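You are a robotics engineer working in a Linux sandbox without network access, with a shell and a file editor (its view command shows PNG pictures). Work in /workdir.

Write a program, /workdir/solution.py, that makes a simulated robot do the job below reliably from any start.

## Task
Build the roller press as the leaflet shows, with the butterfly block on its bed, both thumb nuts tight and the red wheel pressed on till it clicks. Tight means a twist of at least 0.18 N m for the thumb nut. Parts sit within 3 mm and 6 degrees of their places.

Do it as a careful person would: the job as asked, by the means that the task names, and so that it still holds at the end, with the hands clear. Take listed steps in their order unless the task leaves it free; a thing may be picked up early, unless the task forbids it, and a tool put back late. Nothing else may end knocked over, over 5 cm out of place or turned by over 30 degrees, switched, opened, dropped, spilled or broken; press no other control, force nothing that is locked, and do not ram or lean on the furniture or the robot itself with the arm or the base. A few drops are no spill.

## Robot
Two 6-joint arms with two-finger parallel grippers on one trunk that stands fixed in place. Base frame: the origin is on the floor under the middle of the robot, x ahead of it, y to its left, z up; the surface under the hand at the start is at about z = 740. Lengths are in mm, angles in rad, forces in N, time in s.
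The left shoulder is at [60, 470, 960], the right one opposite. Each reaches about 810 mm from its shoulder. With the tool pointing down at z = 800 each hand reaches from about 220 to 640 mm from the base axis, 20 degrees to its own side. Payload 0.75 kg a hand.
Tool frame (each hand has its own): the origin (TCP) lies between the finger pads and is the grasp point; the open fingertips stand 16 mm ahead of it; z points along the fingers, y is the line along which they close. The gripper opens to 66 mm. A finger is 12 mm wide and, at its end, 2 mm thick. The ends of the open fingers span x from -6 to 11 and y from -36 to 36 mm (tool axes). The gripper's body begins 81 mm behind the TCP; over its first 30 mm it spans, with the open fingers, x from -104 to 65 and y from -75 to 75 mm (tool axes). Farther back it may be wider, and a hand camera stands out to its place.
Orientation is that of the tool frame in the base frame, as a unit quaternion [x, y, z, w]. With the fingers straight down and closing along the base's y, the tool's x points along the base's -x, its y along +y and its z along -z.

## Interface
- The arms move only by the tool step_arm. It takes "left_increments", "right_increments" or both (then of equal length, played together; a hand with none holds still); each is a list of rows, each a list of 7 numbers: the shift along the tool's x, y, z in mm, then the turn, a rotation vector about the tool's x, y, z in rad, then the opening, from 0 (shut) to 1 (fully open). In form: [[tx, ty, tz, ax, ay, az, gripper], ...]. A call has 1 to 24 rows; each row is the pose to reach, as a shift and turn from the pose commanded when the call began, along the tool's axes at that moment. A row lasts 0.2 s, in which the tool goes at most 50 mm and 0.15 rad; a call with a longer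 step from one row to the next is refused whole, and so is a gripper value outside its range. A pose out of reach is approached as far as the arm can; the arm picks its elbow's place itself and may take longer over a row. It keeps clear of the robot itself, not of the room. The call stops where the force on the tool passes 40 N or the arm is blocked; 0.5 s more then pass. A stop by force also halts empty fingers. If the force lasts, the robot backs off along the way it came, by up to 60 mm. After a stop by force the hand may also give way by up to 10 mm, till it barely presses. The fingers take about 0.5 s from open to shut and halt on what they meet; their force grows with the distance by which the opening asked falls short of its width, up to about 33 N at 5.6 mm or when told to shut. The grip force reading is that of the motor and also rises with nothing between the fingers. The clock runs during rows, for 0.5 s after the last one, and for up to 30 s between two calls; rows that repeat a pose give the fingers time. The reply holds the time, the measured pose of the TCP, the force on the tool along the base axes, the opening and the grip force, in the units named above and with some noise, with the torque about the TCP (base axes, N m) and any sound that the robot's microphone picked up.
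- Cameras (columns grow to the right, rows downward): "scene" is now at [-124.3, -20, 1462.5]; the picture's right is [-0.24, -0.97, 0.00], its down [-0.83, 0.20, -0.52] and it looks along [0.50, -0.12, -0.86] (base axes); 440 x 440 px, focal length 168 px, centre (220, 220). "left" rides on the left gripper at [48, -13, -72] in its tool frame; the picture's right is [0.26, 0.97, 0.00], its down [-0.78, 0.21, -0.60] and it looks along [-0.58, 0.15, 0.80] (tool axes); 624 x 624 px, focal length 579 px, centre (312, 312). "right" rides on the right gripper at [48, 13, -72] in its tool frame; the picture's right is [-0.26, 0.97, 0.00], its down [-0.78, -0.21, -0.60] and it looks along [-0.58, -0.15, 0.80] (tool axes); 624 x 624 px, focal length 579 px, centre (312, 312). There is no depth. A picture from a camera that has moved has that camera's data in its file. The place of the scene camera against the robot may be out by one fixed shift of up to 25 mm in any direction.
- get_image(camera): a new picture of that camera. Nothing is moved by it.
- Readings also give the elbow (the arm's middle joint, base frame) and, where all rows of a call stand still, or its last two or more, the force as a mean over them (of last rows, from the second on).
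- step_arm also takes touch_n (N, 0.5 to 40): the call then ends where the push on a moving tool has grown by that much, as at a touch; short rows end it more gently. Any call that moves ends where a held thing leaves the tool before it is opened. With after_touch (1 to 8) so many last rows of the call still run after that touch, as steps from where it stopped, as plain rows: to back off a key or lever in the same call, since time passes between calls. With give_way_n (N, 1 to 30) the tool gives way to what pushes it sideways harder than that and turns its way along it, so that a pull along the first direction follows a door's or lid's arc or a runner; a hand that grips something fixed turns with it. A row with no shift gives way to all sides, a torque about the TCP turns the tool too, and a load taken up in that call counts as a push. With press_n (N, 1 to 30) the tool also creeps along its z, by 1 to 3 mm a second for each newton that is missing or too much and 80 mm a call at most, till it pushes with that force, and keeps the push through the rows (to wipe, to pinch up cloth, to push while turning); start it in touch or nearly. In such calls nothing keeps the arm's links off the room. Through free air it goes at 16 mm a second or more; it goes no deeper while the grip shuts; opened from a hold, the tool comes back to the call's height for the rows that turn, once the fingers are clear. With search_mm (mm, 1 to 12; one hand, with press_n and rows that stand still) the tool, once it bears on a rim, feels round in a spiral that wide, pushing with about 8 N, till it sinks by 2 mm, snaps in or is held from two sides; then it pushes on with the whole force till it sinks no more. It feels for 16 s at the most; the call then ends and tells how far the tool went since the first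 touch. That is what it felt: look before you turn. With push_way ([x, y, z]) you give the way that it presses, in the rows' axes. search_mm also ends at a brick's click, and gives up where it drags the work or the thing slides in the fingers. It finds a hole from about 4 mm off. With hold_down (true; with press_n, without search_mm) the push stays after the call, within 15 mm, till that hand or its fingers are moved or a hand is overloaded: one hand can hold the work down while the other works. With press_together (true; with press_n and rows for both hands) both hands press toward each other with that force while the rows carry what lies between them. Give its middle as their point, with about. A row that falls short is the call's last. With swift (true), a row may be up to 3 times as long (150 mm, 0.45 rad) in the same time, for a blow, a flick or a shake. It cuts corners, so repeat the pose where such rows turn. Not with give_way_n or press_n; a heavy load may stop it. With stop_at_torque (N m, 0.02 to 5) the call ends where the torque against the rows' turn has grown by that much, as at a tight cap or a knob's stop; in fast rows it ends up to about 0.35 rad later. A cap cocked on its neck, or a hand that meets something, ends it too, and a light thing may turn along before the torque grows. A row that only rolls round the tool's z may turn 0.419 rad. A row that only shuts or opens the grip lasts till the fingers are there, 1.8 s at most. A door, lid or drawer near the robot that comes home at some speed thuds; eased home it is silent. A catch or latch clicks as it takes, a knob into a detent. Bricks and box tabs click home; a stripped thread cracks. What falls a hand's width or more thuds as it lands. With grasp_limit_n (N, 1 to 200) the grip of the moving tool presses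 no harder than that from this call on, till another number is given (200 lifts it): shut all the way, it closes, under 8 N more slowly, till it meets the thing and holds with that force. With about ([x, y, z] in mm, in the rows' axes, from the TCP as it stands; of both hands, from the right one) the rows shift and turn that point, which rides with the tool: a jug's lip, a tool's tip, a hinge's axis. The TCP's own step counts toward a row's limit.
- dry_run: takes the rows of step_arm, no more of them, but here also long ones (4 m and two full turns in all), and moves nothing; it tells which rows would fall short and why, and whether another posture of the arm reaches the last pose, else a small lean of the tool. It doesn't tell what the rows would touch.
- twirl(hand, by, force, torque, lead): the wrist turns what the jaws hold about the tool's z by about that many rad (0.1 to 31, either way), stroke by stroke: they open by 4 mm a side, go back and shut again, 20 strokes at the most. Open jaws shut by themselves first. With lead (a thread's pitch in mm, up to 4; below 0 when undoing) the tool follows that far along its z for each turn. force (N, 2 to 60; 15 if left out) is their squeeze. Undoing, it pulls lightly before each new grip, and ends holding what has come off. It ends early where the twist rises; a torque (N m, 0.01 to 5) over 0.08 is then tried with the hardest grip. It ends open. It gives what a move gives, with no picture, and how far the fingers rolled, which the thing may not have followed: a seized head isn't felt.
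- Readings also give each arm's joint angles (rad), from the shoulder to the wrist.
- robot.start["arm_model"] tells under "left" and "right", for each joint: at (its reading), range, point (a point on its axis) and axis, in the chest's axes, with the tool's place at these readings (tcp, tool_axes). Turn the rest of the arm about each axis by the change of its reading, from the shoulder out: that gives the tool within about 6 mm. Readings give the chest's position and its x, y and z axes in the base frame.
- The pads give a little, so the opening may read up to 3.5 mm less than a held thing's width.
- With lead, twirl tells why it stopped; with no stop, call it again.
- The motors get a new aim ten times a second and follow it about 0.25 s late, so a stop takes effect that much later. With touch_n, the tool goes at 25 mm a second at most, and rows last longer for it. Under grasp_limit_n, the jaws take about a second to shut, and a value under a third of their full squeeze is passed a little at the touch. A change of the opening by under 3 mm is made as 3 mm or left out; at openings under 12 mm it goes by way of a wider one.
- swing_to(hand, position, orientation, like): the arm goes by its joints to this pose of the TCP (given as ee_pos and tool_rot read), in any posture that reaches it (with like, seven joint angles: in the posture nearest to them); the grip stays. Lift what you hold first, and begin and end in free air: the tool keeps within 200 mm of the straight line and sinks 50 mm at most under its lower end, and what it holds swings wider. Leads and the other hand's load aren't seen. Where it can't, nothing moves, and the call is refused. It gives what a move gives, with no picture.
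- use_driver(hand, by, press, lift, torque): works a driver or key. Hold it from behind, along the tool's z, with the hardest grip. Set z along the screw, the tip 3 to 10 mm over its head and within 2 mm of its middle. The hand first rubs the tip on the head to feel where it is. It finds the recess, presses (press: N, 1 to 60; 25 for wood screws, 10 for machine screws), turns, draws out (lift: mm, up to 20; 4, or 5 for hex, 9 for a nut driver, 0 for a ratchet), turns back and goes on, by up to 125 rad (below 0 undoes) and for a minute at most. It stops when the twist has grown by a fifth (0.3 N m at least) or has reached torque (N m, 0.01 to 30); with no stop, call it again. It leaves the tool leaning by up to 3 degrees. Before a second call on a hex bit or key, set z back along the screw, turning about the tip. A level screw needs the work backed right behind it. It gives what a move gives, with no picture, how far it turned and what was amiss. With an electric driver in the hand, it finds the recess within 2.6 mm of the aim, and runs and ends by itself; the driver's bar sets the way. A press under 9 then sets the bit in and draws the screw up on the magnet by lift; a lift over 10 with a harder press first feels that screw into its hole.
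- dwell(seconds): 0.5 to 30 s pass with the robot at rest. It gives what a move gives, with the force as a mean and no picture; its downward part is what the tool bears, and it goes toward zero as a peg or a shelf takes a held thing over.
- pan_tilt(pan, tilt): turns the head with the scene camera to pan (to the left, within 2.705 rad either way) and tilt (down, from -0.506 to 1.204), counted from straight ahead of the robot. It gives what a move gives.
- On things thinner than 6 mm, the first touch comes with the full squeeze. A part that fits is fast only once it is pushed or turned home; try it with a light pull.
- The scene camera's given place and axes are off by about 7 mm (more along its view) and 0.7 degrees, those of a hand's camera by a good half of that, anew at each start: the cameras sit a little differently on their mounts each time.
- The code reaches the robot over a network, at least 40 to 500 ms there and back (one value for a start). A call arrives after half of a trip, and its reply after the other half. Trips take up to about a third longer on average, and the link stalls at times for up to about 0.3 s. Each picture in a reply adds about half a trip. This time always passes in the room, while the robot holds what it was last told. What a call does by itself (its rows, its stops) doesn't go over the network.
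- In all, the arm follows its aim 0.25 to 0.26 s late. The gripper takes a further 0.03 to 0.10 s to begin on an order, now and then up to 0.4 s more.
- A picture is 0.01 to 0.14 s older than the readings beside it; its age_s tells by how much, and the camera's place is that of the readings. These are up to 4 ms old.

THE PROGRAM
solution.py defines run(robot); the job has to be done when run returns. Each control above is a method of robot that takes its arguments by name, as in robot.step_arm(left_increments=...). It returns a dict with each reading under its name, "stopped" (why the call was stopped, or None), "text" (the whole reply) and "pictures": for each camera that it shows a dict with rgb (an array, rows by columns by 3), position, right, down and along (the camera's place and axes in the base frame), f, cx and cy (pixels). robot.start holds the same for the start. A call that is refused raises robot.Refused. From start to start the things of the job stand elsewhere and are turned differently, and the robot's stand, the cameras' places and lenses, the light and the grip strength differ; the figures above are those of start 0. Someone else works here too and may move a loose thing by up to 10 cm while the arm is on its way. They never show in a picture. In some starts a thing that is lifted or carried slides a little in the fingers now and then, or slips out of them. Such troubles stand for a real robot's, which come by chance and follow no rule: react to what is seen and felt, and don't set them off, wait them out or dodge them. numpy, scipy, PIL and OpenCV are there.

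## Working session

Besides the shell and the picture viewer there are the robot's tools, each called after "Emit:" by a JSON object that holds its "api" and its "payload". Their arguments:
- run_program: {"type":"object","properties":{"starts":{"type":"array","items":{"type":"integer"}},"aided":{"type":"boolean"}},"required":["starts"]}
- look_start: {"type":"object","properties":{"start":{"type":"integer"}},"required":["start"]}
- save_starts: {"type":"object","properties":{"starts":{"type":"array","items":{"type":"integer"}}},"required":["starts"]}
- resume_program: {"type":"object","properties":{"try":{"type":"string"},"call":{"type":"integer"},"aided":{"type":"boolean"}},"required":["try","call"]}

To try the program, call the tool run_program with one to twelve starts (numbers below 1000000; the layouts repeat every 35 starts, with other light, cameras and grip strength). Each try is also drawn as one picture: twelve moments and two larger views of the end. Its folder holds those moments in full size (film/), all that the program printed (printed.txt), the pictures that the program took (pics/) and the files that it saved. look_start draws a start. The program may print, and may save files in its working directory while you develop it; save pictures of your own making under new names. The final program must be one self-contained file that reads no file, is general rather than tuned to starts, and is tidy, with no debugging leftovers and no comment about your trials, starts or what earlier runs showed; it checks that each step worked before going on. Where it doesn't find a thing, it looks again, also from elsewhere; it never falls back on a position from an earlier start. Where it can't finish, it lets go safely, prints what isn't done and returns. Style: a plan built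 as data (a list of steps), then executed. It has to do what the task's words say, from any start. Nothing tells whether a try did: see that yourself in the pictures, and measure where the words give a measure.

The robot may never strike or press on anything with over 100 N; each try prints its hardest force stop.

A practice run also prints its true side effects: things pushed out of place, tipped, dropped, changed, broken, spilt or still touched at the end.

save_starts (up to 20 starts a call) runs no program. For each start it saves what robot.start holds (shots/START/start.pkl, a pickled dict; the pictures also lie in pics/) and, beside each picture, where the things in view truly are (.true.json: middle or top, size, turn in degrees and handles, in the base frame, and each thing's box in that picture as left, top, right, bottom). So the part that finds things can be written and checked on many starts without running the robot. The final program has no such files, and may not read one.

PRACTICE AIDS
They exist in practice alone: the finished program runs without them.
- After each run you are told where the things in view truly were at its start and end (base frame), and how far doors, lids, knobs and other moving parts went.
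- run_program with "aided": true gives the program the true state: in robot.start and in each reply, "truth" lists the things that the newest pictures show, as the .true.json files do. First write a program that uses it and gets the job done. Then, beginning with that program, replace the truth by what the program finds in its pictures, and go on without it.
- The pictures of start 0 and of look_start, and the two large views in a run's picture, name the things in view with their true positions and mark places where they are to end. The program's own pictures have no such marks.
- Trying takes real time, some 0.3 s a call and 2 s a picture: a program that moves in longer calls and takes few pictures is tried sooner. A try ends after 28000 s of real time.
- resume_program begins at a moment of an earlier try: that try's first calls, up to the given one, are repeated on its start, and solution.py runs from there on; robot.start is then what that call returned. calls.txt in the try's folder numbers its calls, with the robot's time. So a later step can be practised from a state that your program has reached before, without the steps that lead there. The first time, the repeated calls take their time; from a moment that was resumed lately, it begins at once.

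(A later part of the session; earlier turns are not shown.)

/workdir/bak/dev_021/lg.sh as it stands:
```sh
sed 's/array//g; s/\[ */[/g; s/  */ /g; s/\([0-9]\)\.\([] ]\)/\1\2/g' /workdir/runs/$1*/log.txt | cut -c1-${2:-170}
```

```bash
cd /workdir/dev; cat arm.py x_spy.py x_try.py x_dev.py
```

```text
from belief import *

LINKS = ((2, (0, 0, 0)), (1, (0, 0, 0)), (1, (59.54, 0, 300)), (2, (0, 0, 300)), (1, (0, 0, 0)), (2, (0, 0, 199.8)))
LOWEST = np.array([-2.95, -1.75, 0.1, -2.95, 0.2, -2.95])
HIGHEST = np.array([2.95, 1.2, 3.0, 2.95, 2.15, 2.95])
STIFFNESS = np.array([68, 240, 210, 70, 35, 8])
NIMBLE = np.array([0.15, 0, 0.05, 1, 1, 0])
OPEN = 66.0
DOWN = np.diag([-1.0, 1.0, -1.0])
PAD = pose((4.2, 0, 10))


def chain(q):
    """The frames of the six joints, seen from the shoulder; the last is the tool's."""
    frames = [np.eye(4)]
    for (axis, at), angle in zip(LINKS, np.moveaxis(q, -1, 0)):
        frames.append(frames[-1] @ hinge(axis, angle, at))
    return frames[1:]


def unchain(T):
    """The joints for tool poses seen from the shoulder; nan where they are out of reach."""
    (side, _, upper), lower, hand = LINKS[2][1], LINKS[3][1][2], LINKS[5][1][2]
    x, y, z = np.moveaxis(T[..., :3, 3] - hand * T[..., :3, 2], -1, 0)
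    span, crank = np.hypot(side, upper), np.arctan2(side, upper)
    cosine = (x * x + y * y + z * z - span ** 2 - lower ** 2) / (2 * span * lower)
    bend = np.arccos(np.where(abs(cosine) < 0.995, cosine, np.nan))
    waist = np.arctan2(y, x)
    rise = np.arctan2(np.hypot(x, y), z) - np.arctan2(lower * np.sin(bend), span + lower * np.cos(bend))
    M = hinge(1, -rise - bend) @ hinge(2, -waist) @ T
    return np.stack([waist, rise - crank, bend + crank, np.arctan2(M[..., 1, 2], M[..., 0, 2]),
                     np.arccos(np.clip(M[..., 2, 2], -1, 1)), np.arctan2(M[..., 2, 1], -M[..., 2, 0])], axis=-1)


def weight_torque(q):
    """About how hard the arm's weight turns each joint, in N m."""
    f = np.stack(chain(q), axis=-3)
    at, axes = f[..., :3, 3], f[..., np.arange(6), :3, [axis for axis, _ in LINKS]]
    axes = np.moveaxis(axes, 0, -2)
    elbow, wrist, hand = at[..., 2:3, :], at[..., 3:4, :], at[..., 5:, :] - 120 * f[..., 5:, :3, 2]
    joint = np.arange(6)[:, None]
    lever = 0.8 * (elbow / 2 - at) * (joint < 2) + 0.8 * ((elbow + wrist) / 2 - at) * (joint < 3) + 0.9 * (hand - at)
    return 0.00981 * (lever[..., 0] * axes[..., 1] - lever[..., 1] * axes[..., 0])


def frame_of(picture):
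    axes = np.c_[picture["right"], picture["down"], picture["along"]]
    return pose(picture["position"], Rotation.from_matrix(axes).as_matrix())


class Arm:
    """One arm: its readings, what the pictures have taught about it, and its motors' aim."""

    def __init__(self, name, belief, start):
        self.name, self.belief = name, belief
        self.signs = np.where(np.array([1, 0, 0, 1, 0, 1]) & (name == "left"), -1, 1)
        self.shoulder = pose(np.round(np.add(start["chest position"], start["arm_model"][name]["point"][1])))
        self.mount = belief.add(self.shoulder, spread(2, 0.3))
        self.offsets = belief.add(np.zeros(6), np.radians([1.6] * 6))
        self.sag = belief.add(np.zeros(6), [0, 0.001, 0.002, 0.004, 0.004, 0])
        self.slack = belief.add(np.eye(4), self.SLACK)
        self.q = None
        self.read(start)
        lens = inv(self.shoulder @ chain(self.q)[-1]) @ frame_of(start["pictures"][name])
        self.lens = belief.add(lens, spread(4, 0.45))
        self.aim, self.way = self.q.copy(), np.zeros(6)
        self.opening, self.adrift = OPEN, True

    SLACK = spread(0.35, 0.08)

    def read(self, reply):
        """Joint angles from all that a reply tells: the places are finer than the angles."""
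        q = np.delete(reply[self.name + "_joint angles"], 2) * self.signs
        f = [self.shoulder @ frame for frame in chain(q)]
        J = self._screws(f)
        rows = [np.eye(6) / 0.0006]
        errors = [np.zeros(6)]
        for key, link, moving in (("_ee_pos", 5, 6), ("_elbow", 2, 2)):
            rows.append((adjoint(pose(-f[link][:3, 3])) @ J)[:3] * (np.arange(6) < moving) / 0.12)
            errors.append((reply[self.name + key] - f[link][:3, 3]) / 0.12)
        q = q + np.linalg.lstsq(np.vstack(rows), np.hstack(errors), rcond=None)[0]
        if self.q is not None:
            keep = np.exp(-0.05 - np.linalg.norm(q - self.q) / 0.6)
            self.belief.loosen(self.slack, self.SLACK * np.sqrt(1 - keep ** 2), keep)
            self.slack.value = twist(untwist(self.slack.value) * keep)
        self.q = q
        self.width = reply[self.name + "_gripper_width"]
        self.force = np.array(reply[self.name + "_ft_force"])
        self.twist = reply[self.name + "_torque"] @ f[5][:3, 2]

    @staticmethod
    def _screws(frames):
        return np.array([adjoint(frame)[:, 3 + axis] for frame, (axis, _) in zip(frames, LINKS)]).T

    def frames(self, q):
        """Where the joints truly are at these readings."""
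        true = q + self.offsets.value + self.sag.value * weight_torque(q)
        return [self.mount.value @ frame for frame in chain(true)]

    def tool(self, q=None):
        return self.frames(self.q if q is None else q)[-1] @ self.slack.value

    def camera(self, q=None):
        return self.tool(q) @ self.lens.value

    def joints(self, T, rough=False):
        """The readings at which the tool truly has these poses; nan where it cannot."""
        q = unchain(inv(self.mount.value) @ T @ inv(self.slack.value)) - self.offsets.value
        if not rough:
            q = q - self.sag.value * weight_torque(q - self.sag.value * weight_torque(q))
        return np.where(((q > LOWEST) & (q < HIGHEST)).all(-1, keepdims=True), q, np.nan)

    def pose(self):
        return self.tool()

    def doubt(self, q=None):
        """How the tool moves with each unknown."""
        q = self.q if q is None else q
        J = np.zeros((6, len(self.belief.cov)))
        J[:, self.mount.at] = adjoint(self.mount.value)
        J[:, self.offsets.at] = self._screws(self.frames(q))
        J[:, self.sag.at] = J[:, self.offsets.at] * weight_torque(q)
        J[:, self.slack.at] = adjoint(self.tool(q))
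        return J

    def camera_doubt(self, q):
        J = self.doubt(q)
        J[:, self.lens.at] = adjoint(self.camera(q))
        return J

    def lead(self, q, way):
        """How far the aim must lie beyond the readings for each joint to creep this way."""
        load = weight_torque(q)
        friction = np.array([2.6, 2.4 + 1.48 * abs(load[1]), 6.3, 1.7, 2.8, 2.5])
        return (way * friction - load * (0, 2.63, 2.13, 12.7, 6.1, 0)) / 1000

    def lag(self):
        """How far the joints are held back by something else than their friction."""
        slack = self.aim - self.q
        return slack - slack.clip(*np.sort([self.lead(self.q, way * np.ones(6)) for way in (-1, 1)], axis=0))

    def aims(self, path, load=0):
        """The aims that bring the readings along a path of joint angles, despite friction and a load."""
        last, aim, way, aims = self.q, self.aim, self.way, []
        for q in path:
            moves = abs(q - last) > 0.0002
            way = np.where(moves, np.sign(q - last), way)
            aim = np.where(moves, q + self.lead(q, way) + load, aim)
            last = np.where(moves, q, last)
            aims.append(aim)
        return aims, way

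    def levers(self, q, point):
        """How a point of the tool moves with each joint."""
        return (adjoint(pose(-apply(self.tool(q), point))) @ self._screws(self.frames(q)))[:3]

    def pressing(self, q, force, rub=1):
        """The aim with which the pads, held back at these readings, press with a force, on top of a share of the friction."""
        give = force @ self.levers(q, PAD[:3, 3]) / 1000 / STIFFNESS
        return q + give + self.lead(q, rub * np.clip(give / 0.004, -1, 1))

    def at_ease(self):
        """The aim that pulls the joints neither way, so that they do not creep."""
        return self.q + self.lead(self.q, 0)

    def swerve(self, q, point, by, way):
        """The turns of the light joints that shift a point of the tool across a way."""
        across = np.eye(3) - np.outer(way, way)
        return NIMBLE * np.linalg.lstsq(across @ self.levers(q, point) * NIMBLE, across @ by, rcond=1e-6)[0]

    def rows(self, aims, opening):
        start = inv(chain(self.aim)[-1])
        return [[*map(float, untwist(start @ chain(aim)[-1])), opening / OPEN] for aim in aims]


class Head:
    """The scene camera, which is left as it stands."""

    name, q = "scene", None

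    def __init__(self, belief, start):
        self.belief = belief
        self.lens = belief.add(frame_of(start["pictures"]["scene"]), spread(15, 0.8))

    def camera(self, q=None):
        return self.lens.value

    def camera_doubt(self, q):
        J = np.zeros((6, len(self.belief.cov)))
        J[:, self.lens.at] = adjoint(self.lens.value)
        return J


def paced(path, speed):
    """Cuts a path of joint angles into rows that set off and arrive softly; speed is in mm a row."""
    path = np.array(path)
    fine = np.vstack([np.linspace(a, b, 12, endpoint=False) for a, b in zip(path, path[1:])] + [path[-1:]])
    T = chain(fine)[-1]
    shift = np.linalg.norm(np.diff(T[:, :3, 3], axis=0), axis=1)
    turn = Rotation.from_matrix(T[:-1, :3, :3].transpose(0, 2, 1) @ T[1:, :3, :3]).magnitude()
    run = np.r_[0, np.cumsum(np.maximum(shift, turn * 290) + 1e-9)]
    steps, room = [], run[-1]
    while room > 0:
        steps.append(min(speed, 1.5 + 0.9 * (run[-1] - room), 8 + room / 2))
        room -= steps[-1]
    at = np.cumsum(steps[::-1]) * run[-1] / sum(steps)
    return np.array([np.interp(at, run, column) for column in fine.T]).T
def f1(v): return ' '.join(f'{x:.1f}' for x in np.ravel(v))
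def cur():
    return getattr(JOB, 'step', None)
def rel(t):
    st = cur()
    if st is not None and st.thing is t and np.linalg.norm((JOB.target(st) - t.pose())[:3, 3]) < 110: return 'off ' + f1(six(inv(JOB.target(st)) @ t.pose()))
    return f1(six(t.pose()))
def _watch(self, eye, *things):
    picture = self.look(eye); fits = []
    for t in things:
        fits.append(self.world.match(picture, t))
    overlay(self.world, picture, f'o{SPY.n:04d}', list(things))
    say('  see', eye.name[0], ' | '.join(f'{t.kind.name[:5]} ' + (f'e{f.edges*100:.0f} p{f.paint*100:.0f} s{f.share*100:.0f} u{f.surprise:.0f}' if f else 'none') for t, f in zip(things, fits)), rel(things[-1]))
    if SPY.truth:
        with open('truth.txt', 'a') as f: print(SPY.n, [(t['name'], t['centre'], t.get('yaw'), t.get('tilt')) for t in SPY.truth], file=f)
    return fits
Hands.watch = _watch
spy_on(World, 'review', after=lambda w, r, p: overlay(w, p, f'o{SPY.n:04d}'))
def _exam(w, f, p, t):
    if sys._getframe(2).f_code.co_name != 'review':
        overlay(w, p, f'o{SPY.n:04d}', [t]); say('  exam', t.kind.name, f'e{f.edges*100:.0f} p{f.paint*100:.0f} s{f.share*100:.0f} u{f.surprise:.0f}' if f else 'none', rel(t))
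spy_on(World, 'examine', after=_exam)
spy_on(World, 'forget', before=lambda w, t: say('FORGET', t.kind.name, f1(t.middle())))
spy_on(World, 'fit_slid', after=lambda w, r, p, t, f: r and say('  SLID', f'{f.quality:.2f}->{r.quality:.2f}'))
spy_on(World, 'fit_shoved', after=lambda w, r, p, t, f: r and t.credit > 1 and say('  SHOVED', t.kind.name, f'{f.quality:.2f}->{r.quality:.2f}'))
def state(a): return f'{[rel(t) for t in JOB.held(a)]} F {f1(a.force)} w {a.width}'
spy_on(Hands, 'release', before=lambda s, a, *r: say('release', state(a)))
spy_on(Body, 'advance', after=lambda b, r, a, p, t, *x, **k: say('   adv', state(a) if JOB.held(a) else f1(t - apply(a.tool(), p))))
spy_on(Job, 'site_base', after=lambda s, r, p: (say('SITED', f1(six(s.base.pose()))), checkpoint('sited')))
spy_on(Job, 'drag_base', before=lambda s, T: say('DRAG', f1(six(s.base.pose())), 'to', f1(six(T))))
spy_on(Scout, 'survey', after=lambda s, r: say('SURVEY', [(k.name, len(s.loose(k, .4))) for k in (*PARTS, BOARD) if len(s.loose(k, .4)) != k.count]))
def _sent(b, r, aims, **k):
    with open('motors.txt', 'a') as f:
        for a in aims: print(SPY.n, int(a.name == 'left'), *a.q, *a.aim, *a.way, *b.reply[a.name + '_ft_force'], *b.reply[a.name + '_torque'], a.width, file=f)
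spy_on(Body, 'send', after=_sent)
def _trouble(self, *a): say('TROUBLE', *a); Exception.__init__(self, *a)
Trouble.__init__ = _trouble
START = int((re.findall(r'start(\d+)', os.getcwd()) or [0])[-1])

def lean(T): return round(np.degrees(np.arccos(-T[2, 2])))
spy_on(Hands, 'clasp', before=lambda s, a, t, b, k: say('take', a.name, t.kind.name, 'lean', lean(b.tools[k]), 'w', b.options[k][0].width, f1(six(t.pose()))), after=lambda s, r, a, t, b, k: say('  took', a.width, f1(six(inv(a.tool()) @ t.pose() @ r))))
spy_on(Job, 'bring', after=lambda s, r, st, out, *a, **k: say(f'   bring {out}', state(st.thing.carrier)))
spy_on(Job, 'attend', after=lambda s, r, st, out, *x: say('  attend eyes', len(s.eyes), 'q', f1(st.thing.carrier.q)))
spy_on(Job, 'enter', after=lambda s, r, st, a: say('  ENTERED' if r else '  not in', st.kind.name, f1(a)))
spy_on(World, 'retrieve', after=lambda w, r, p, b: say('RETRIEVE', r and round(r.edges, 2), f1(six(b.pose()))))
def tool_off(a): return f1(six(inv(JOB.target(cur())) @ a.tool() @ PAD))
spy_on(Body, 'orbit', after=lambda b, r, a, x, p, w: say(f'    roll {x:.2f} q {a.q[5]:.3f} tw {a.twist:.3f} w {a.width} F', f1(a.force), '|', tool_off(a)))
spy_on(Job, 'wind_on', after=lambda s, r, st, a, n: say(f'  stroke {st.twist:.3f} of {n:.3f}'))
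def _strive(b, r, aims):
    if len(aims) > 1 and cur() is not None and cur().kind is WHEEL: say('   push', *[f'{a.name[0]} F {f1(a.force @ JOB.base.pose()[:3, :3])} at {tool_off(a)} w {a.width}' for a in aims])
spy_on(Body, 'strive', after=_strive)
def _fit(s, st): s.step = st; say('STEP', s.steps.index(st), st.kind.name)
spy_on(Job, 'fit', before=_fit, after=lambda s, r, st: (say('DONE', st.kind.name, rel(st.thing)), checkpoint(st.kind.name)))
spy_on(Job, 'behold', after=lambda s, r, st: say('BEHOLD', r, len(s.eyes), round(st.seen, 2)))
for name in ('screw', 'press_on'): spy_on(Job, name, before=lambda s, st: checkpoint('before ' + st.ending))
START = int((re.findall(r'start(\d+)', os.getcwd()) or [0])[-1])
LIMIT = 3200
def run(robot):
    S = begin(robot, Job)
    plan = plan_for(S)
    try:
        S.at = getattr(S, 'at', -1) + 0
        for S.at in range(max(S.at, 0), len(plan)):
            if SPY.clock > LIMIT or not S.persist(*plan[S.at][1:], tries=5): say('GIVE UP'); break
        else: S.at += 1
        S.persist(S.stand_clear, tries=2)
    except Exception: say(traceback.format_exc()); print(traceback.format_exc()[-300:])
    print('left:', len(plan) - S.at, plan[S.at][0] if S.at < len(plan) else '')
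import os, re, sys, time, pickle, io, base64, zlib, traceback
from PIL import Image
np.set_printoptions(precision=2, suppress=True, linewidth=200)
cv2.setNumThreads(1)
G_ = globals()
def _names():
    out = {}
    for k, v in list(G_.items()):
        if isinstance(v, (Kind, Solid)) or (isinstance(v, type) and v.__module__ == Kind.__module__): out[id(v)] = k
        if isinstance(v, Kind): out[id(v.shape)] = k + '.shape'
    return out
def dumps(obj, robot):
    N = _names(); N[id(robot)] = 'ROBOT'; f = io.BytesIO(); p = pickle.Pickler(f)
    p.persistent_id = lambda o: N.get(id(o))
    class P(pickle.Pickler):
        def persistent_id(self, o): return N.get(id(o))
    P(f).dump(obj); return f.getvalue()
def loads(b, robot):
    class U(pickle.Unpickler):
        def persistent_load(self, k): return robot if k == 'ROBOT' else eval(k, G_)
    return U(io.BytesIO(b)).load()
class Spy:
    """Counts calls and logs them."""
    def __init__(self, robot, n=0):
        self.r, self.n, self.start, self.Refused, self.truth, self.clock = robot, n, robot.start, robot.Refused, robot.start.get('truth'), 0
        self.f, self.seen = open('log.txt', 'w'), set()
    def log(self, *a): print(f'[{self.n} {self.clock:.0f}]', *a, file=self.f, flush=True)
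    def __getattr__(self, name):
        def call(**k):
            self.n += 1
            r = getattr(self.r, name)(**k)
            self.clock = r.get('clock', self.clock)
            if name == 'get_image': self.truth = r.get('truth')
            odd = [l for l in r['text'].split('\n') if l.strip() and not l.startswith(('left_', 'right_', 'chest', 'head', 'clock')) and 'joints allow' not in l]
            if name != 'get_image' and (r.get('stopped') or [l for l in odd if re.sub(r'[-\d.]+', '', l) not in self.seen or re.search('click|thud|crack|reach|left the', l)] or name == 'twirl'):
                self.log(name, {a: b for a, b in k.items() if name == 'twirl'}, 'STOP:' + str(r['stopped']) if r.get('stopped') else '', '|'.join(odd))
                self.seen |= {re.sub(r'[-\d.]+', '', l) for l in odd}
            return r
        return call
def overlay(w, pic, name, things=None):
    im = cv2.resize(pic.rgb, None, fx=1.5, fy=1.5, interpolation=cv2.INTER_CUBIC)
    for t in things or [t for t in w.real() if t.kind is not BOARD]:
        u = pic.edge_lines(t.shape, inv(pic.pose()) @ t.pose(), w.blockers(pic, t), 400)[0]
        for p in (u + .5) * 1.5 - .5: cv2.circle(im, tuple((p * 16).astype(int)), 12, (255, 0, 255), -1, cv2.LINE_AA, 4)
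    Image.fromarray(im if pic.eye.name == 'scene' else im[::-1, ::-1]).save(name + '.jpg', quality=88)
def say(*a): SPY.log(*a)
def ypr(T): return Rotation.from_matrix(T[:3, :3]).as_euler('xyz', True)
def six(T): return np.r_[T[:3, 3], ypr(T)].round(1)
def spy_on(cls, name, after=None, before=None):
    f = getattr(cls, name)
    def g(self, *a, **k):
        if before: before(self, *a, **k)
        r = f(self, *a, **k)
        if after: after(self, r, *a, **k)
        return r
    setattr(cls, name, g)
def begin(robot, make):
    global SPY, JOB
    if 'STATE' in G_:
        SPY = Spy(robot, STATE_N); JOB = loads(open(STATE, 'rb').read(), SPY)
    else:
        SPY = Spy(robot); JOB = make(SPY)
    return JOB
def checkpoint(tag):
    open(f'cp_{SPY.n}.pkl', 'wb').write(dumps(JOB, SPY)); say('CHECKPOINT', tag, f'cpu {time.process_time():.0f}')
```

```bash
cd /workdir/dev; cat lg.sh; grep -n "STEP 13" ../runs/029_start30/log.txt | head -3; awk '/STEP 13/{p=1} p' ../runs/029_start30/log.txt | cut -c1-170 | head -50
```

```text
# lg.sh RUN_startN 'from-pattern' 'to-pattern' [grep -v pattern] [lines]
awk "/$2/{f=1} f{print} f&&/${3:-ZZZZ}/{exit}" /workdir/runs/$1/log.txt | grep -v "${4:-ZZZZ}" | sed "s/; the commanded.*measured one//g; s/\['//; s/'\]//; s/-0\.0\b/0/g; s/ 0\.0/ 0/g; s/  */ /g" | cut -c1-${W:-150} | head -${5:-60}
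460:[738 1300] STEP 13 thumb nut
464:[742 1309] STEP 13 thumb nut
474:[761 1358] STEP 13 thumb nut
[738 1300] STEP 13 thumb nut
[738 1300] take right thumb nut lean 6 w 25 367.1 -539.5 740.2 -1.8 -5.4 -80.3
[741 1308]   exam thumb nut e64 p99 s100 u4 372.7 -533.4 740.1 11.5 -16.9 8.5
[741 1308] TROUBLE the thumb nut lies otherwise than it seemed
[742 1309] STEP 13 thumb nut
[742 1309] take right thumb nut lean 20 w 25 372.7 -533.4 740.1 11.5 -16.9 8.5
[745 1320]   exam thumb nut e65 p95 s100 u8 368.4 -531.7 737.8 17.8 -9.2 10.6
[747 1324]   see r thumb e19 p97 s100 u12 368.4 -531.7 737.8 17.8 -9.2 10.6
[749 1327]    adv -1.0 4.1 -5.4
[751 1330]   took 27.4 -1.1 -1.7 6.5 -0.3 -1.2 -0.1
[753 1331]   see r thumb e17 p96 s100 u6 369.0 -533.1 758.9 1.1 -20.3 71.5
[760 1356]   SLID 0.20->0.47
[760 1356]   see r thumb e47 p95 s94 u6 off -1.6 -0.4 35.4 10.4 9.8 1.4
[760 1356] TROUBLE the thumb nut has slid in the fingers
[761 1358] STEP 13 thumb nut
[761 1358] TROUBLE no way to grip the thumb nut
[762 1359] STEP 13 thumb nut
[762 1359] TROUBLE no way to grip the thumb nut
[763 1361] STEP 13 thumb nut
[763 1361] TROUBLE no way to grip the thumb nut
[763 1361] GIVE UP
[764 1362] TROUBLE no spot for the thumb nut
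[766 1364] TROUBLE no spot for the thumb nut
```

```bash
cd /workdir/dev; awk '/STEP 15/{p=1} p' ../runs/029_start26/log.txt | cut -c1-260 | head -70
```

```text
[1224 1926] STEP 15 wheel
[1224 1926] take left wheel lean 10 w 49 343.6 97.3 770.5 0.0 0.4 -89.6
[1229 1944]   exam wheel e66 p95 s100 u2 off 88.2 -15.2 -18.8 0.1 0.6 -179.8
[1231 1946]   see l wheel e57 p95 s100 u3 off 88.2 -15.2 -18.8 0.1 0.5 -179.8
[1234 1951]   took 48.3 -1.0 1.6 1.4 -0.2 -0.0 0.1
[1236 1953]   see l wheel e50 p95 s100 u1 off 86.2 -17.8 2.6 0.3 0.1 180.0
[1241 1966]   see l wheel e54 p94 s100 u0 off 28.8 0.1 0.6 -0.2 -0.2 -0.3
[1244 1973]   see r base e87 p78 s18 u1 | drive e68 p92 s22 u10 | wheel e65 p96 s84 u1 off 27.2 0.3 0.8 -0.2 -0.0 0.1
[1245 1973]   see l base e71 p83 s12 u1 | drive e56 p70 s20 u25 | wheel e56 p94 s100 u0 off 27.1 0.6 1.5 -0.2 -0.2 -0.0
[1245 1973]   attend eyes 2 q -1.0 0.7 1.5 -0.1 0.8 0.7
[1246 1976]    bring 22 ['off 21.3 -0.3 -0.0 -0.2 -0.1 -0.1'] F -3.6 5.6 0.6 w 48.3
[1247 1976]   see r base e85 p83 s19 u2 | drive e72 p86 s22 u3 | wheel e60 p97 s67 u3 off 21.3 -0.2 -0.1 -0.2 -0.0 -0.1
[1248 1976]   SHOVED drive roller 0.44->0.57
[1248 1976]   see l base e71 p86 s12 u5 | drive e65 p70 s16 u4 | wheel e56 p94 s100 u0 off 21.2 0.2 4.3 -0.3 0.7 -0.6
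[1249 1979]    bring 20 ['off 19.4 0.0 0.1 -0.1 0.1 0.0'] F -2.9 6.5 0.6 w 48.3
[1250 1979]   see r base e86 p76 s19 u0 | drive none | wheel e60 p93 s70 u1 off 19.4 -0.0 0.2 -0.1 0.1 0.0
[1251 1979]   see l base e72 p86 s12 u1 | drive e67 p70 s25 u10 | wheel e53 p94 s100 u0 off 18.9 -1.2 -5.7 -0.1 4.3 -0.8
[1252 1982]    bring 18.5 ['off 17.6 0.2 -0.3 0.1 -0.0 -0.1'] F -3.7 6.3 0.0 w 48.3
[1253 1982]   see r base e80 p83 s20 u0 | drive none | wheel e62 p84 s67 u3 off 17.6 0.3 -0.5 0.1 -0.0 -0.1
[1254 1982]   see l base e73 p76 s11 u1 | drive e56 p71 s18 u3 | wheel e51 p95 s100 u0 off 17.6 0.3 -0.7 0.1 0.4 -0.2
[1255 1986]    adv ['off -0.4 -0.6 1.0 0.1 1.0 0.1'] F -5.1 11.2 3.5 w 48.3
[1256 1986]   see r base e77 p88 s19 u0 | drive none | wheel e61 p70 s31 u1 off -0.3 -1.3 -2.4 0.1 -1.5 0.0
[1257 1986]   see l base e76 p98 s17 u1 | drive e62 p76 s17 u3 | wheel e50 p92 s100 u5 off -0.6 -0.6 -4.4 0.1 0.3 0.8
[1257 1986]   not in wheel 0.0 0.0 0.0
[1259 1991]    bring 26 ['off 24.7 -0.5 -1.2 0.1 -0.3 0.2'] F 4.4 -7.5 -3.8 w 48.3
[1260 1991]   see r base e83 p83 s19 u1 | drive none | wheel e62 p98 s73 u0 off 25.2 -0.2 1.2 0.1 -1.5 0.3
[1261 1991]   see l base e77 p83 s11 u3 | drive e51 p80 s19 u4 | wheel e52 p95 s100 u3 off 25.2 0.2 3.9 0.0 -2.9 0.3
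[1262 1994]    bring 22 ['off 21.4 -0.5 0.0 0.0 -0.1 0.0'] F 4.8 -5.5 -2.8 w 48.3
[1263 1994]   see r base e85 p82 s19 u1 | drive none | wheel e61 p93 s72 u6 off 21.1 -0.7 -0.3 0.0 -0.0 -0.0
[1264 1994]   see l base e75 p86 s12 u4 | drive e55 p70 s19 u7 | wheel e53 p94 s100 u1 off 21.1 -0.6 1.4 -0.0 -0.8 0.3
[1265 1997]    bring 20 ['off 20.6 -1.0 0.2 -0.3 -0.4 0.2'] F 3.8 -5.0 -3.0 w 48.3
[1266 1997]   see r base e86 p84 s19 u2 | drive none | wheel e59 p93 s70 u2 off 20.6 -1.0 0.1 -0.3 -0.3 0.2
[1267 1997]   see l base e72 p86 s13 u2 | drive e55 p70 s19 u1 | wheel e53 p94 s100 u1 off 20.4 -0.8 0.9 -0.3 -0.7 0.3
[1268 2000]    adv ['off -0.2 0.2 0.9 0.0 0.0 0.5'] F -3.2 6.3 0.8 w 48.3
[1269 2000]   see r base e79 p86 s19 u0 | drive none | wheel e62 p72 s32 u2 off 0.3 -0.3 -0.5 0.0 -0.6 -0.2
[1270 2000]   see l base e77 p87 s19 u2 | drive e50 p75 s11 u1 | wheel e52 p91 s100 u6 off -0.4 0.8 1.3 0.0 -1.0 0.7
[1270 2000]   ENTERED wheel -0.2 -0.1 1.5
[1270 2000] CHECKPOINT before press_on cpu 197
[1271 2004] take right bridge lean 20 w 50 328.8 -84.0 850.2 0.1 0.0 90.2
[1274 2009]   see r bridg e87 p96 s45 u21 328.9 -83.8 850.3 0.0 0.1 89.6
[1276 2011]   see r bridg e87 p95 s46 u4 329.0 -83.7 850.2 0.0 0.0 89.6
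[1279 2016]   took 49.5 0.4 0.1 -0.1 -0.2 0.3 0.3
[1280 2018] step_arm {}  left hand out of reach, approached as far as the arm can: row 4 (row 4: the arm would meet the other arm; short by 3.0 mm and 0.0 rad)
[1280 2018] TROUBLE the arm fell short of its pose
[1281 2019]    push l F 0.6 -1.7 -5.7 at -1.8 -1.1 2.8 179.3 9.3 0.0 w 48.3 r F 9.0 -5.3 2.9 at -93.9 1.1 69.4 -179.7 20.7 -179.4 w 49.5
[1281 2019] release ['off -2.0 -1.1 3.7 -0.7 -1.0 -0.1'] F 1.7 0.6 -5.7 w 48.3
[1284 2022] step_arm {}  left hand out of reach, approached as far as the arm can: row 1 (row 1: the arm would meet the other arm; short by 11.0 mm and 0.017 rad)
[1284 2022] TROUBLE the arm fell short of its pose
[1285 2024]    push l F 3.5 2.7 -2.1 at -14.9 2.9 16.4 178.3 11.7 -0.4 w 56.2 r F 9.7 -7.6 3.6 at -94.3 1.3 69.0 -179.6 20.6 -179.2 w 49.5
[1285 2024] release [] F -2.7 3.5 -2.1 w 56.2
[1288 2026] step_arm {}  left hand out of reach, approached as far as the arm can: row 1 (row 1: the arm would meet the other arm; short by 14.0 mm and 0.017 rad)
[1288 2026] TROUBLE the arm fell short of its pose
[1289 2028]    push l F 8.2 3.7 2.0 at -18.2 2.0 18.0 178.1 12.1 -0.7 w 56.2 r F 11.2 -8.8 3.2 at -94.5 1.3 68.9 -179.6 20.6 -179.3 w 49.5
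[1289 2028] release [] F -3.7 8.2 2.0 w 56.2
[1292 2031] step_arm {}  left hand out of reach, approached as far as the arm can: row 1 (row 1: the arm would meet the other arm; short by 11.0 mm and 0.017 rad)
[1292 2031] TROUBLE the arm fell short of its pose
[1293 2032]    push l F 12.4 5.9 5.6 at -20.2 -0.6 17.5 177.4 12.7 -1.6 w 56.2 r F 8.0 -6.4 2.1 at -94.9 1.0 69.0 -179.5 20.6 -179.2 w 49.5
[1293 2032] release [] F -5.9 12.4 5.6 w 56.2
[1296 2035] step_arm {}  left hand out of reach, approached as far as the arm can: row 1 (row 1: the arm would meet the other arm; short by 5.0 mm and 0.0 rad)
[1296 2035] TROUBLE the arm fell short of its pose
[1296 2035] GIVE UP
[1297 2036]    push l F 10.0 4.7 4.5 at -20.1 -1.3 16.5 177.5 12.6 -1.8 w 56.2 r F 11.4 -8.3 1.7 at -95.3 1.2 69.2 -179.5 20.6 -179.2 w 49.5
[1297 2036] release [] F -4.7 10.0 4.5 w 56.2
[1300 2040] step_arm {}  left hand out of reach, approached as far as the arm can: row 2 (row 2: the arm would meet the other arm; short by 9.0 mm and 0.0 rad)
[1300 2040] TROUBLE the arm fell short of its pose
[1301 2041]    push l F 7.3 3.7 1.3 at -20.0 -1.4 15.7 177.5 12.6 -1.8 w 56.2 r F 11.4 -8.1 0.5 at -95.4 1.3 69.3 -179.5 20.7 -179.3 w 49.5
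[1301 2041] release [] F -3.7 7.3 1.3 w 56.2
[1304 2044] step_arm {}  left hand out of reach, approached as far as the arm can: row 1 (row 1: the arm would meet the other arm; short by 8.0 mm and 0.0 rad)
[1304 2044] TROUBLE the arm fell short of its pose
```

```bash
cd /workdir/dev; cat parts.py; cat rp.py
```

```text
from shape import *

UP = (0, 0, 1)
UPRIGHT = np.eye(3)
RODS = ((68, 16), (-68, -16))


def flat(outline, axis, at):
    return np.insert(np.array(outline, float), axis, at, axis=1)


def base_shape():
    outline = rounded(85, 70, 8)
    end = prism(np.vstack([outline[outline[:, 0] > 0], [(54.5, 70), (54.5, -70)]]), 2, 0, 20)
    plate = (mirrored([end] + mirrored([box(20.5, 54.5, 28.5, 70, 0, 20)], 1), 0)
             + mirrored([box(-20.5, 20.5, 56.5, 70, 0, 20), box(-20.5, 20.5, 28.5, 43.5, 0, 20)], 1)
             + [box(-39.5, 39.5, -28.5, 28.5, 0, 20), box(-54.5, 54.5, -70, 70, 0, 8)])
    rods = [np.vstack([prism(circle(4, x, y, 16), 2, 20, 125), flat(circle(3, x, y, 16), 2, 128)]) for x, y in RODS]
    label = flat([(-76, -62.7), (-32, -62.7), (-32, -46.3), (-76, -46.3)], 2, 20)
    return Shape(plate + rods, ["green"] * len(plate) + [""], [(label, UP, "warm")], step=3)


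def cheek_shape():
    prong = prism([(8.1, 26), (28, 26), (28, 100), (10.1, 100), (8.1, 98)], 0, -7, 7)
    return Shape(mirrored([prong], 1) + [box(-7, 7, -28, 28, 0, 26)], ["green"])


def rest_shape():
    head = prism([(-20, 33), (20, 33), (34, 48), (34, 55), (-34, 55), (-34, 48)], 1, -6, 6)
    ear = prism([(29, 55), (34, 55), (34, 61), (30.6, 61), (29, 59.4)], 1, -6, 6)
    return Shape([box(-20, 20, -6, 6, 0, 33), head] + mirrored([ear], 0), ["white"])


def slider_shape(height, paint, notch_below):
    """A bearing or a pressure block: a notched body between two flanges."""
    (y0, z0), (y1, z1), y2 = (2.1, height - 10.6), (4.6, height - 7), 6.4
    halves = ([(0, 0), (7.7, 0), (7.7, z0), (0, z0)], [(y0, z0), (7.7, z0), (7.7, z1), (y1, z1)],
              [(y1, z1), (7.7, z1), (7.7, height), (y2, height)])
    pieces = [prism(half, 0, -10.5, 10.5) for half in halves] + mirrored([box(7.8, 10.5, 7.7, 13, 0, height)], 0)
    pieces = [piece * (1, 1, -1) + (0, 0, height) if notch_below else piece for piece in mirrored(pieces, 1)]
    return Shape(pieces, [paint], step=1.5)


def roller_shape(reach, paint):
    return Shape([prism(circle(15, n=32), 0, -33.2, 33.2), prism(circle(4, n=16), 0, -59.7, reach)], [paint, "steel"], spin=0)


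def bed_shape():
    frame = [box(-26, 26, -79.4, -75.4, 8.2, 12), box(-26, 26, -37.4, -33.4, 8.2, 12)] + mirrored([box(22, 26, -75.4, -37.4, 8.2, 12)], 0)
    return Shape([box(-28, 28, -85, 85, 0, 8.2)] + frame, ["dark"], step=2.5)


def block_shape():
    wing = np.array([(1.6, 8.3), (5, 11.4), (10, 13.7), (14, 13.9), (16.5, 12.7), (17.8, 10.6), (16.9, 6.2), (13.3, 1.9),
                     (8.3, -1.1), (11.6, -6.8), (12, -9.6), (10.7, -11.7), (7.6, -12.2), (4, -10.4), (2, -8.6)])
    butterfly = flat(np.vstack([wing, wing[::-1] * (-1, 1)]), 2, 13.5)
    return Shape([box(-20.8, 20.8, -17.8, 17.8, 0, 11.6)], ["warm"], [(butterfly, UP, "teal")])


def bridge_shape():
    holes = [(flat(circle(4.7, x, y, 12), 2, 10), UP, "") for x, y in RODS]
    return Shape([prism(rounded(82, 25, 6), 2, 0, 10)], ["green"], holes, step=2.5)


def nut_shape():
    return Shape([np.vstack([prism(circle(12.5), 2, 1, 13.5), prism(circle(11.8), 2, 0, 15)])], ["gold"], step=1.5, spin=2)


def wheel_shape():
    return Shape([np.vstack([prism(circle(24.6, n=32), 0, -8.4, 8.4), prism(circle(23.6, n=32), 0, -9, 9)])], ["red"], [(flat(circle(4.4, n=12), 0, -9), (-1, 0, 0), "")], spin=0)


def finger_pieces():
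    """One finger; y counts from half the opening."""
    tip = flat([(-0.7, 0), (9.2, 0), (9.2, 2), (-0.7, 2)], 2, 15.1)
    waist = flat([(-17, 4.4), (18, 4.4), (18, 21.5), (-17, 21.5)], 2, -29)
    return [np.vstack([tip, waist]), np.vstack([waist, box(-29, 31, 6.5, 29, -62, -52)]), box(-21, 21, 8, 30, -81, -62)]


def palm_pieces(*sides):
    housing = prism([(-28, -152), (-28, -125), (-62, -122), (-95, -101), (-115, -122), (-75, -155)], 1, -23, 23)
    return [box(-24, 26, -75, 75, -107, -81), box(-28, 24, -20, 20, -200, -107), housing,
            *(box(26, 68, 0, 28 * side, -95, -66) for side in sides)]


class Kind:
    """A sort of thing: its shape, the patch of paint it is spotted by, how it may lie and be pinched."""

    def __init__(self, name, count, shape, patch, pinches=(), lies=(UPRIGHT,), same_turned=True, rocks=False, askew=180):
        self.name, self.count, self.shape, self.pinches, self.lies, self.rocks = name, count, shape, pinches, lies, rocks
        self.paint, self.girth, self.patch = patch[0], patch[1], np.array(patch[2:] or shape.middle, float)
        self.same_turned, self.fixed = same_turned, askew < 180
        self.twins = [pose(R=rot("z", yaw)) for yaw in (0, 180)[:1 + same_turned]]
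        if shape.spin is not None:
            self.twins = [twin @ pose(R=rot("xyz"[shape.spin], a)) for twin in self.twins for a in range(0, 360, 15)]
        tilts = [rot("zxz", (-a, 20, a)) for a in range(0, 360, 60) if rocks]
        turns = [rot("z", yaw) @ lie for lie in [*lies, *tilts] for yaw in range(-askew, askew + 1, 10)]
        turns = {self.looks(R): R for R in turns}.values()
        self.stances = [pose((0, 0, self.rise(pose(R=R)) - (R @ shape.middle)[2]), R) for R in turns]
        self.height = apply(self.stances[0], self.patch)[2]

    def looks(self, R):
        """A key that is the same for turns that cannot be told apart."""
        axes = slice(None) if self.shape.spin is None else self.shape.spin
        return min(tuple((R @ twin[:3, :3])[:, axes].round(1).flat) for twin in self.twins)

    def rise(self, T):
        """About how high the middle stands over the table, turned as in T."""
        return 4 - ((self.shape.corners - self.shape.middle) @ T[2, :3]).min()


def pinches(across, width, *points, cost=0.0):
    """Ways to pinch across an axis, with the fingers' ends 5 mm beyond each point."""
    return [(across, width, point, cost) for point in points]


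def slider_pinches(height, other):
    return (pinches(0, 21, (0, 0, height)) + pinches(0, 21, (0, 5, height), (0, 0, other), cost=0.7)
            + pinches(1, 26, (9, 0, 14), cost=2))


ON_SIDES = (UPRIGHT, rot("y", 90), rot("x", 90), rot("x", 180))
BOARD = Kind("board", 2, Shape([box(-150, 150, -125, 125, 0, 6)], ["grey"], step=5), ("grey", 130), askew=20)
LEAFLET = Kind("leaflet", 1, Shape([prism([(0, 0), (1, 0), (126, 269), (125, 269)], 1, -210, 210)], ["paper"], step=8),
               ("paper", 170), same_turned=False, askew=30)
BASE = Kind("base", 1, base_shape(), ("green", 80, 0, 0, 20), pinches(1, 13.5, (0, 63.2, 15.5), (0, -63.2, 15.5)),
            same_turned=False)
CHEEK = Kind("cheek", 2, cheek_shape(), ("green", 35), pinches(1, 56, (0, 0, 84)) + pinches(0, 14, (0, 18, 84), cost=1.5),
             (UPRIGHT, rot("y", 90)))
BEARING = Kind("bearing", 2, slider_shape(20, "gold", False), ("gold", 16),
               slider_pinches(8, 14), ON_SIDES, rocks=True)
DRIVE = Kind("drive roller", 1, roller_shape(96, "steel"), ("steel", 25, 0, 0, 0), pinches(1, 30, (2, 0, -3)),
             same_turned=False)
REST = Kind("bed rest", 2, rest_shape(), ("white", 30), pinches(1, 12, (0, 0, 47)) + pinches(1, 12, (24, 0, 50), cost=0.7)
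            + pinches(0, 40, (0, 4, 11), cost=3), (UPRIGHT, rot("x", 90)))
BED = Kind("bed", 1, bed_shape(), ("dark", 45), pinches(0, 56, (0, 0, 6.5)) + pinches(0, 56, (0, -35, 6.5), (0, 35, 6.5), cost=0.5)
           + pinches(0, 56, (0, -67, 6.5), (0, 70, 6.5), cost=3) + pinches(0, 56, (0, 0, 9), (0, -35, 9), cost=4), same_turned=False, rocks=True)
BLOCK = Kind("butterfly block", 1, block_shape(), ("teal", 14, 0, 0, 13), pinches(0, 42, (0, 0, 11)) + pinches(1, 36, (0, 0, 11)),
             same_turned=False, rocks=True)
ROLLER = Kind("top roller", 1, roller_shape(59.7, "blue"), ("blue", 25), pinches(1, 30, (0, 0, -3)))
PRESSER = Kind("pressure block", 2, slider_shape(26, "black", True), ("black", 17),
               slider_pinches(20, 14), ON_SIDES, rocks=True)
BRIDGE = Kind("bridge", 1, bridge_shape(), ("green", 45), pinches(1, 50, (0, 0, 7)) + pinches(1, 50, (25, 0, 7), cost=1))
NUT = Kind("thumb nut", 2, nut_shape(), ("gold", 13), pinches(1, 25, (0, 0, 9.5)) + pinches(1, 25, (0, 0, 12), cost=1.5), same_turned=False, rocks=True)
WHEEL = Kind("wheel", 1, wheel_shape(), ("red", 24), pinches(1, 49, (0, 0, -3)), (UPRIGHT, rot("y", 90), rot("y", -90)),
             same_turned=False)
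PARTS = (BASE, WHEEL, ROLLER, BLOCK, BRIDGE, CHEEK, NUT, BEARING, BED, REST, DRIVE, PRESSER)


class Step:
    """A step of the leaflet: a part, its place on the base, and how it gets there.

    The part comes in against the direction way, guided by the part of the earlier step host (else by the base)
    over the last travel mm. It has found the guide once it is in by bite mm, is lined up anew where the guide
    narrows, ledge mm before its place, and is let go short mm before it. In its place it has some play, in mm
    along the base's axes. It bears on the parts of the earlier steps under, which are seen to again after it."""

    def __init__(self, kind, at, travel, host=None, short=0.0, ledge=0.0, way=UP, bite=2.2, play=(0.5, 0.5, 0.3),
                 ending="seat", under=()):
        self.kind, self.place, self.travel, self.short, self.way = kind, pose(at), travel, short, np.array(way, float)
        self.host, self.bite, self.ledge, self.play, self.ending, self.under = host, bite, ledge, play, ending, under
        self.thing, self.unfastened = None, ending != "seat"
        self.seen = self.misses = self.twist = 0


def leaflet_steps():
    cheeks = [Step(CHEEK, (x, 0, 8), 12) for x in (47, -47)]
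    drive = Step(DRIVE, (0, 0, 48), 64, ledge=21, play=(3, 0.4, 0.4))
    bed = Step(BED, (0, 0, 63), 6, play=(0.8, 9, 0.3))
    top = Step(ROLLER, (0, 0, 86), 26, play=(3, 0.4, 0.4), under=[bed])
    nut = Step(NUT, (*RODS[0], 118), 10, bite=1.2, ending="screw")
    return [
        *cheeks,
        *(Step(BEARING, (x, 0, 34), 74, cheek) for x, cheek in zip((47, -47), cheeks)),
        drive,
        *(Step(REST, (0, y, 8), 12) for y in (50, -50)),
        bed,
        Step(BLOCK, (0, -56.4, 71), 4, bed, bite=1.5, under=[bed]),
        top,
        *(Step(PRESSER, (x, 0, 80), 28, cheek, short=9, under=[top]) for x, cheek in zip((47, -47), cheeks)),
        Step(BRIDGE, (0, 0, 108), 20.5),
        nut,
        Step(NUT, (*RODS[1], 118), 10, bite=1.2, ending="screw", under=[nut]),
        Step(WHEEL, (93, 0, 48), 15, drive, way=(1, 0, 0), bite=9, ending="press_on", under=[bed]),
    ]
"""Offline replay: exec(open('rp.py').read()); S=load(run,n); pic=picture(S,run,call)"""
exec(open('off.py').read())
import json
def set_arms(S,run,call):
    m=np.loadtxt(f'/workdir/runs/{run}/motors.txt')
    for a in S.body.arms:
        r=m[(m[:,0]<call)&(m[:,1]==(a.name=='left'))][-1]; a.q,a.aim,a.width=r[2:8],r[8:14],r[26]
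def picture(S,run,call):
    calls=[int(l.split()[0]) for l in open(f'/workdir/runs/{run}/calls.txt') if 'get_image' in l]
    fs=sorted((f for f in glob.glob(f'/workdir/runs/{run}/pics/*.png') if '/000_' not in f),key=lambda f:int(f.split('/')[-1].split('_')[0]))
    f=fs[calls.index(call)-len(calls)]; name=f.split('_')[-1][:-4]
    set_arms(S,run,call)
    d=json.load(open(f[:-3]+'json')); L=S.lenses[getattr(S.body,name)]
    return S.world.picture(dict(rgb=np.array(Image.open(f).convert('RGB')),f=L.f,cx=L.centre[0]+.5,cy=L.centre[1]+.5),getattr(S.body,name))
def zoom(S,pic,things,k=4,half=130,gamma=.6,at=None):
    c=pic.pixels(apply(inv(pic.pose()),things[0].middle() if at is None else at)).astype(int).clip(half,624-half)
    im=(255*(pic.rgb/255)**gamma).astype(np.uint8)[c[1]-half:c[1]+half,c[0]-half:c[0]+half]
    im=cv2.resize(im,None,fx=k,fy=k,interpolation=cv2.INTER_CUBIC); raw=im.copy()
    for t in things:
        u=pic.edge_lines(t.shape,inv(pic.pose())@t.pose(),S.world.blockers(pic,t),600)[0]
        for p in (u-c+half+.5)*k-.5: cv2.circle(im,tuple((p*16).astype(int)),16,(255,0,255),-1,cv2.LINE_AA,4)
    return raw[::-1,::-1],im[::-1,::-1]
```

```bash
cd /workdir/dev; awk '/STEP 15/{p=1} p' ../runs/029_start7/log.txt | cut -c1-230 | grep -v " see " | head -60; grep -h "other arm" ../runs/0*/log.txt | cut -c1-200 | wc -l
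```

```text
[1089 1967] STEP 15 wheel
[1089 1967] take left wheel lean 20 w 49 389.9 161.4 770.4 -0.0 0.1 -88.3
[1094 1987]   exam wheel e60 p98 s100 u2 390.0 161.4 770.5 -0.0 0.2 -88.4
[1099 1995]   took 48.3 -1.5 0.8 1.1 0.0 -0.2 0.0
[1106 2013] release ['499.5 -41.7 765.4 0.1 0.6 159.9'] F -4.1 2.9 3.6 w 48.3
[1111 2019]   exam wheel e63 p99 s100 u14 502.1 -35.1 764.3 0.2 0.3 161.7
[1111 2019] take right wheel lean 18 w 49 502.1 -35.1 764.3 0.2 0.3 161.7
[1116 2034]   exam wheel e67 p100 s100 u1 502.0 -35.3 764.5 0.2 0.2 161.7
[1121 2042]   took 48.9 0.4 -1.2 0.2 0.3 -0.2 -0.1
[1131 2065]   attend eyes 2 q 0.8 0.5 1.8 0.1 0.8 -1.2
[1132 2069]    bring 22 ['off 22.2 0.4 -0.4 -0.1 -0.0 -0.1'] F -4.3 -4.1 1.0 w 48.9
[1135 2073]    adv ['off 1.8 0.1 -0.5 -0.2 0.3 0.1'] F -4.0 -4.6 1.0 w 48.9
[1137 2073]   ENTERED wheel 0.0 0.0 0.0
[1137 2073] CHECKPOINT before press_on cpu 183
[1138 2076] take left bridge lean 20 w 50 337.3 -31.2 850.3 0.1 0.1 -78.9
[1147 2091]   took 49.5 1.5 -0.1 0.5 -0.1 0.1 -0.2
[1148 2093]    push r F 4.6 -1.1 -3.3 at -2.4 0.2 0.1 -179.8 9.8 -0.5 w 48.9 l F 6.5 2.2 6.0 at -92.8 0.5 68.8 179.8 20.9 178.8 w 49.5
[1149 2094] step_arm {} STOP:stopped in row 4 (left hand): the arm was blocked (arm near the other arm); the commanded pose is now the measured one stops so far: 1|stopped in row 4 (left hand): the arm was blocked (arm near the ot
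[1149 2094] TROUBLE stopped in row 4 (left hand): the arm was blocked (arm near the other arm); the commanded pose is now the measured one
[1150 2096]    push l F -0.4 -1.2 -10.1 at -92.8 0.5 68.9 179.9 20.9 178.8 w 49.5 r F 0.5 -0.7 -5.2 at -2.6 0.3 0.7 -179.8 9.7 -0.2 w 48.9
[1150 2096] release [] F -1.3 0.2 -10.1 w 49.5
[1154 2102] release ['off -2.1 0.1 3.5 0.3 -0.2 -0.1'] F 1.7 2.0 -4.9 w 48.9
[1164 2123] STEP 15 wheel
[1171 2137]   SHOVED drive roller 0.36->0.67
[1171 2137] BEHOLD False 2 0.78
[1171 2137] take right wheel lean 20 w 49 354.0 -119.8 790.6 0.2 -0.0 -79.0
[1179 2153]   took 48.9 0.4 0.1 0.6 -0.2 -0.0 -0.0
[1183 2158]   attend eyes 2 q 0.8 0.5 1.8 0.4 0.7 -1.4
[1183 2158] CHECKPOINT before press_on cpu 188
[1184 2161] take left bridge lean 30 w 50 337.6 -30.9 850.2 0.1 0.0 -79.3
[1194 2181]   took 49.5 -1.1 0.3 1.1 0.2 -0.3 -0.3
[1195 2182]    push r F 5.1 -2.0 -2.3 at -2.4 0.9 -1.3 -179.1 20.8 0.6 w 48.9 l F 4.6 1.2 6.6 at -91.6 -0.1 70.9 -179.8 -29.5 -0.3 w 49.5
[1196 2184]    push r F 10.6 -2.8 -1.8 at -2.5 1.5 -1.0 -178.9 20.8 0.9 w 48.9 l F 1.1 -0.1 3.7 at -91.6 -0.0 71.0 -179.7 -29.4 -0.4 w 49.5
[1197 2185]    push r F 14.5 0.2 -2.8 at -2.6 1.5 -0.8 -178.9 20.9 1.1 w 48.9 l F -5.1 0.9 8.5 at -91.6 -0.1 70.9 -179.8 -29.5 -0.3 w 49.5
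[1198 2187] step_arm {}  heard: snap|stops so far: 1
[1198 2187]    push r F 20.8 -4.0 -2.3 at -3.2 1.9 -0.5 -178.6 20.9 1.0 w 48.9 l F -11.1 -0.1 11.6 at -91.5 0.1 70.9 -179.7 -29.7 -0.3 w 49.5
[1199 2189]    push r F -0.2 1.4 -2.0 at -3.4 1.6 -0.3 -178.7 20.8 0.9 w 48.9 l F -1.2 -2.0 -3.5 at -91.7 0.0 71.0 -179.8 -29.8 -0.4 w 49.5
[1199 2189] release [] F -2.2 0.8 -3.5 w 49.5
[1210 2209]   attend eyes 2 q 0.8 0.5 1.8 0.4 0.7 -1.4
[1211 2212]    adv ['off -1.9 -0.4 -1.3 1.1 0.7 0.0'] F 5.8 6.5 -5.0 w 48.9
[1215 2216]    adv ['off -0.9 0.3 0.8 1.2 0.4 0.2'] F 4.2 6.3 -5.9 w 48.9
[1219 2220]    adv ['off -0.4 0.7 0.0 1.2 0.3 0.2'] F 3.1 4.3 -5.2 w 48.9
[1222 2222] release ['off -0.3 -0.5 1.4 1.2 -0.1 -0.2'] F -1.8 0.4 -1.0 w 48.9
[1228 2229] DONE wheel off -0.1 -0.0 0.3 1.3 0.2 0.4
[1228 2229] CHECKPOINT wheel cpu 193
[1228 2229] STEP 7 bed
[1234 2238] BEHOLD True 2 0.68
[1234 2238] DONE bed off 1.0 -0.6 0.4 0.2 -0.2 0.1
[1234 2238] CHECKPOINT bed cpu 194
11
```

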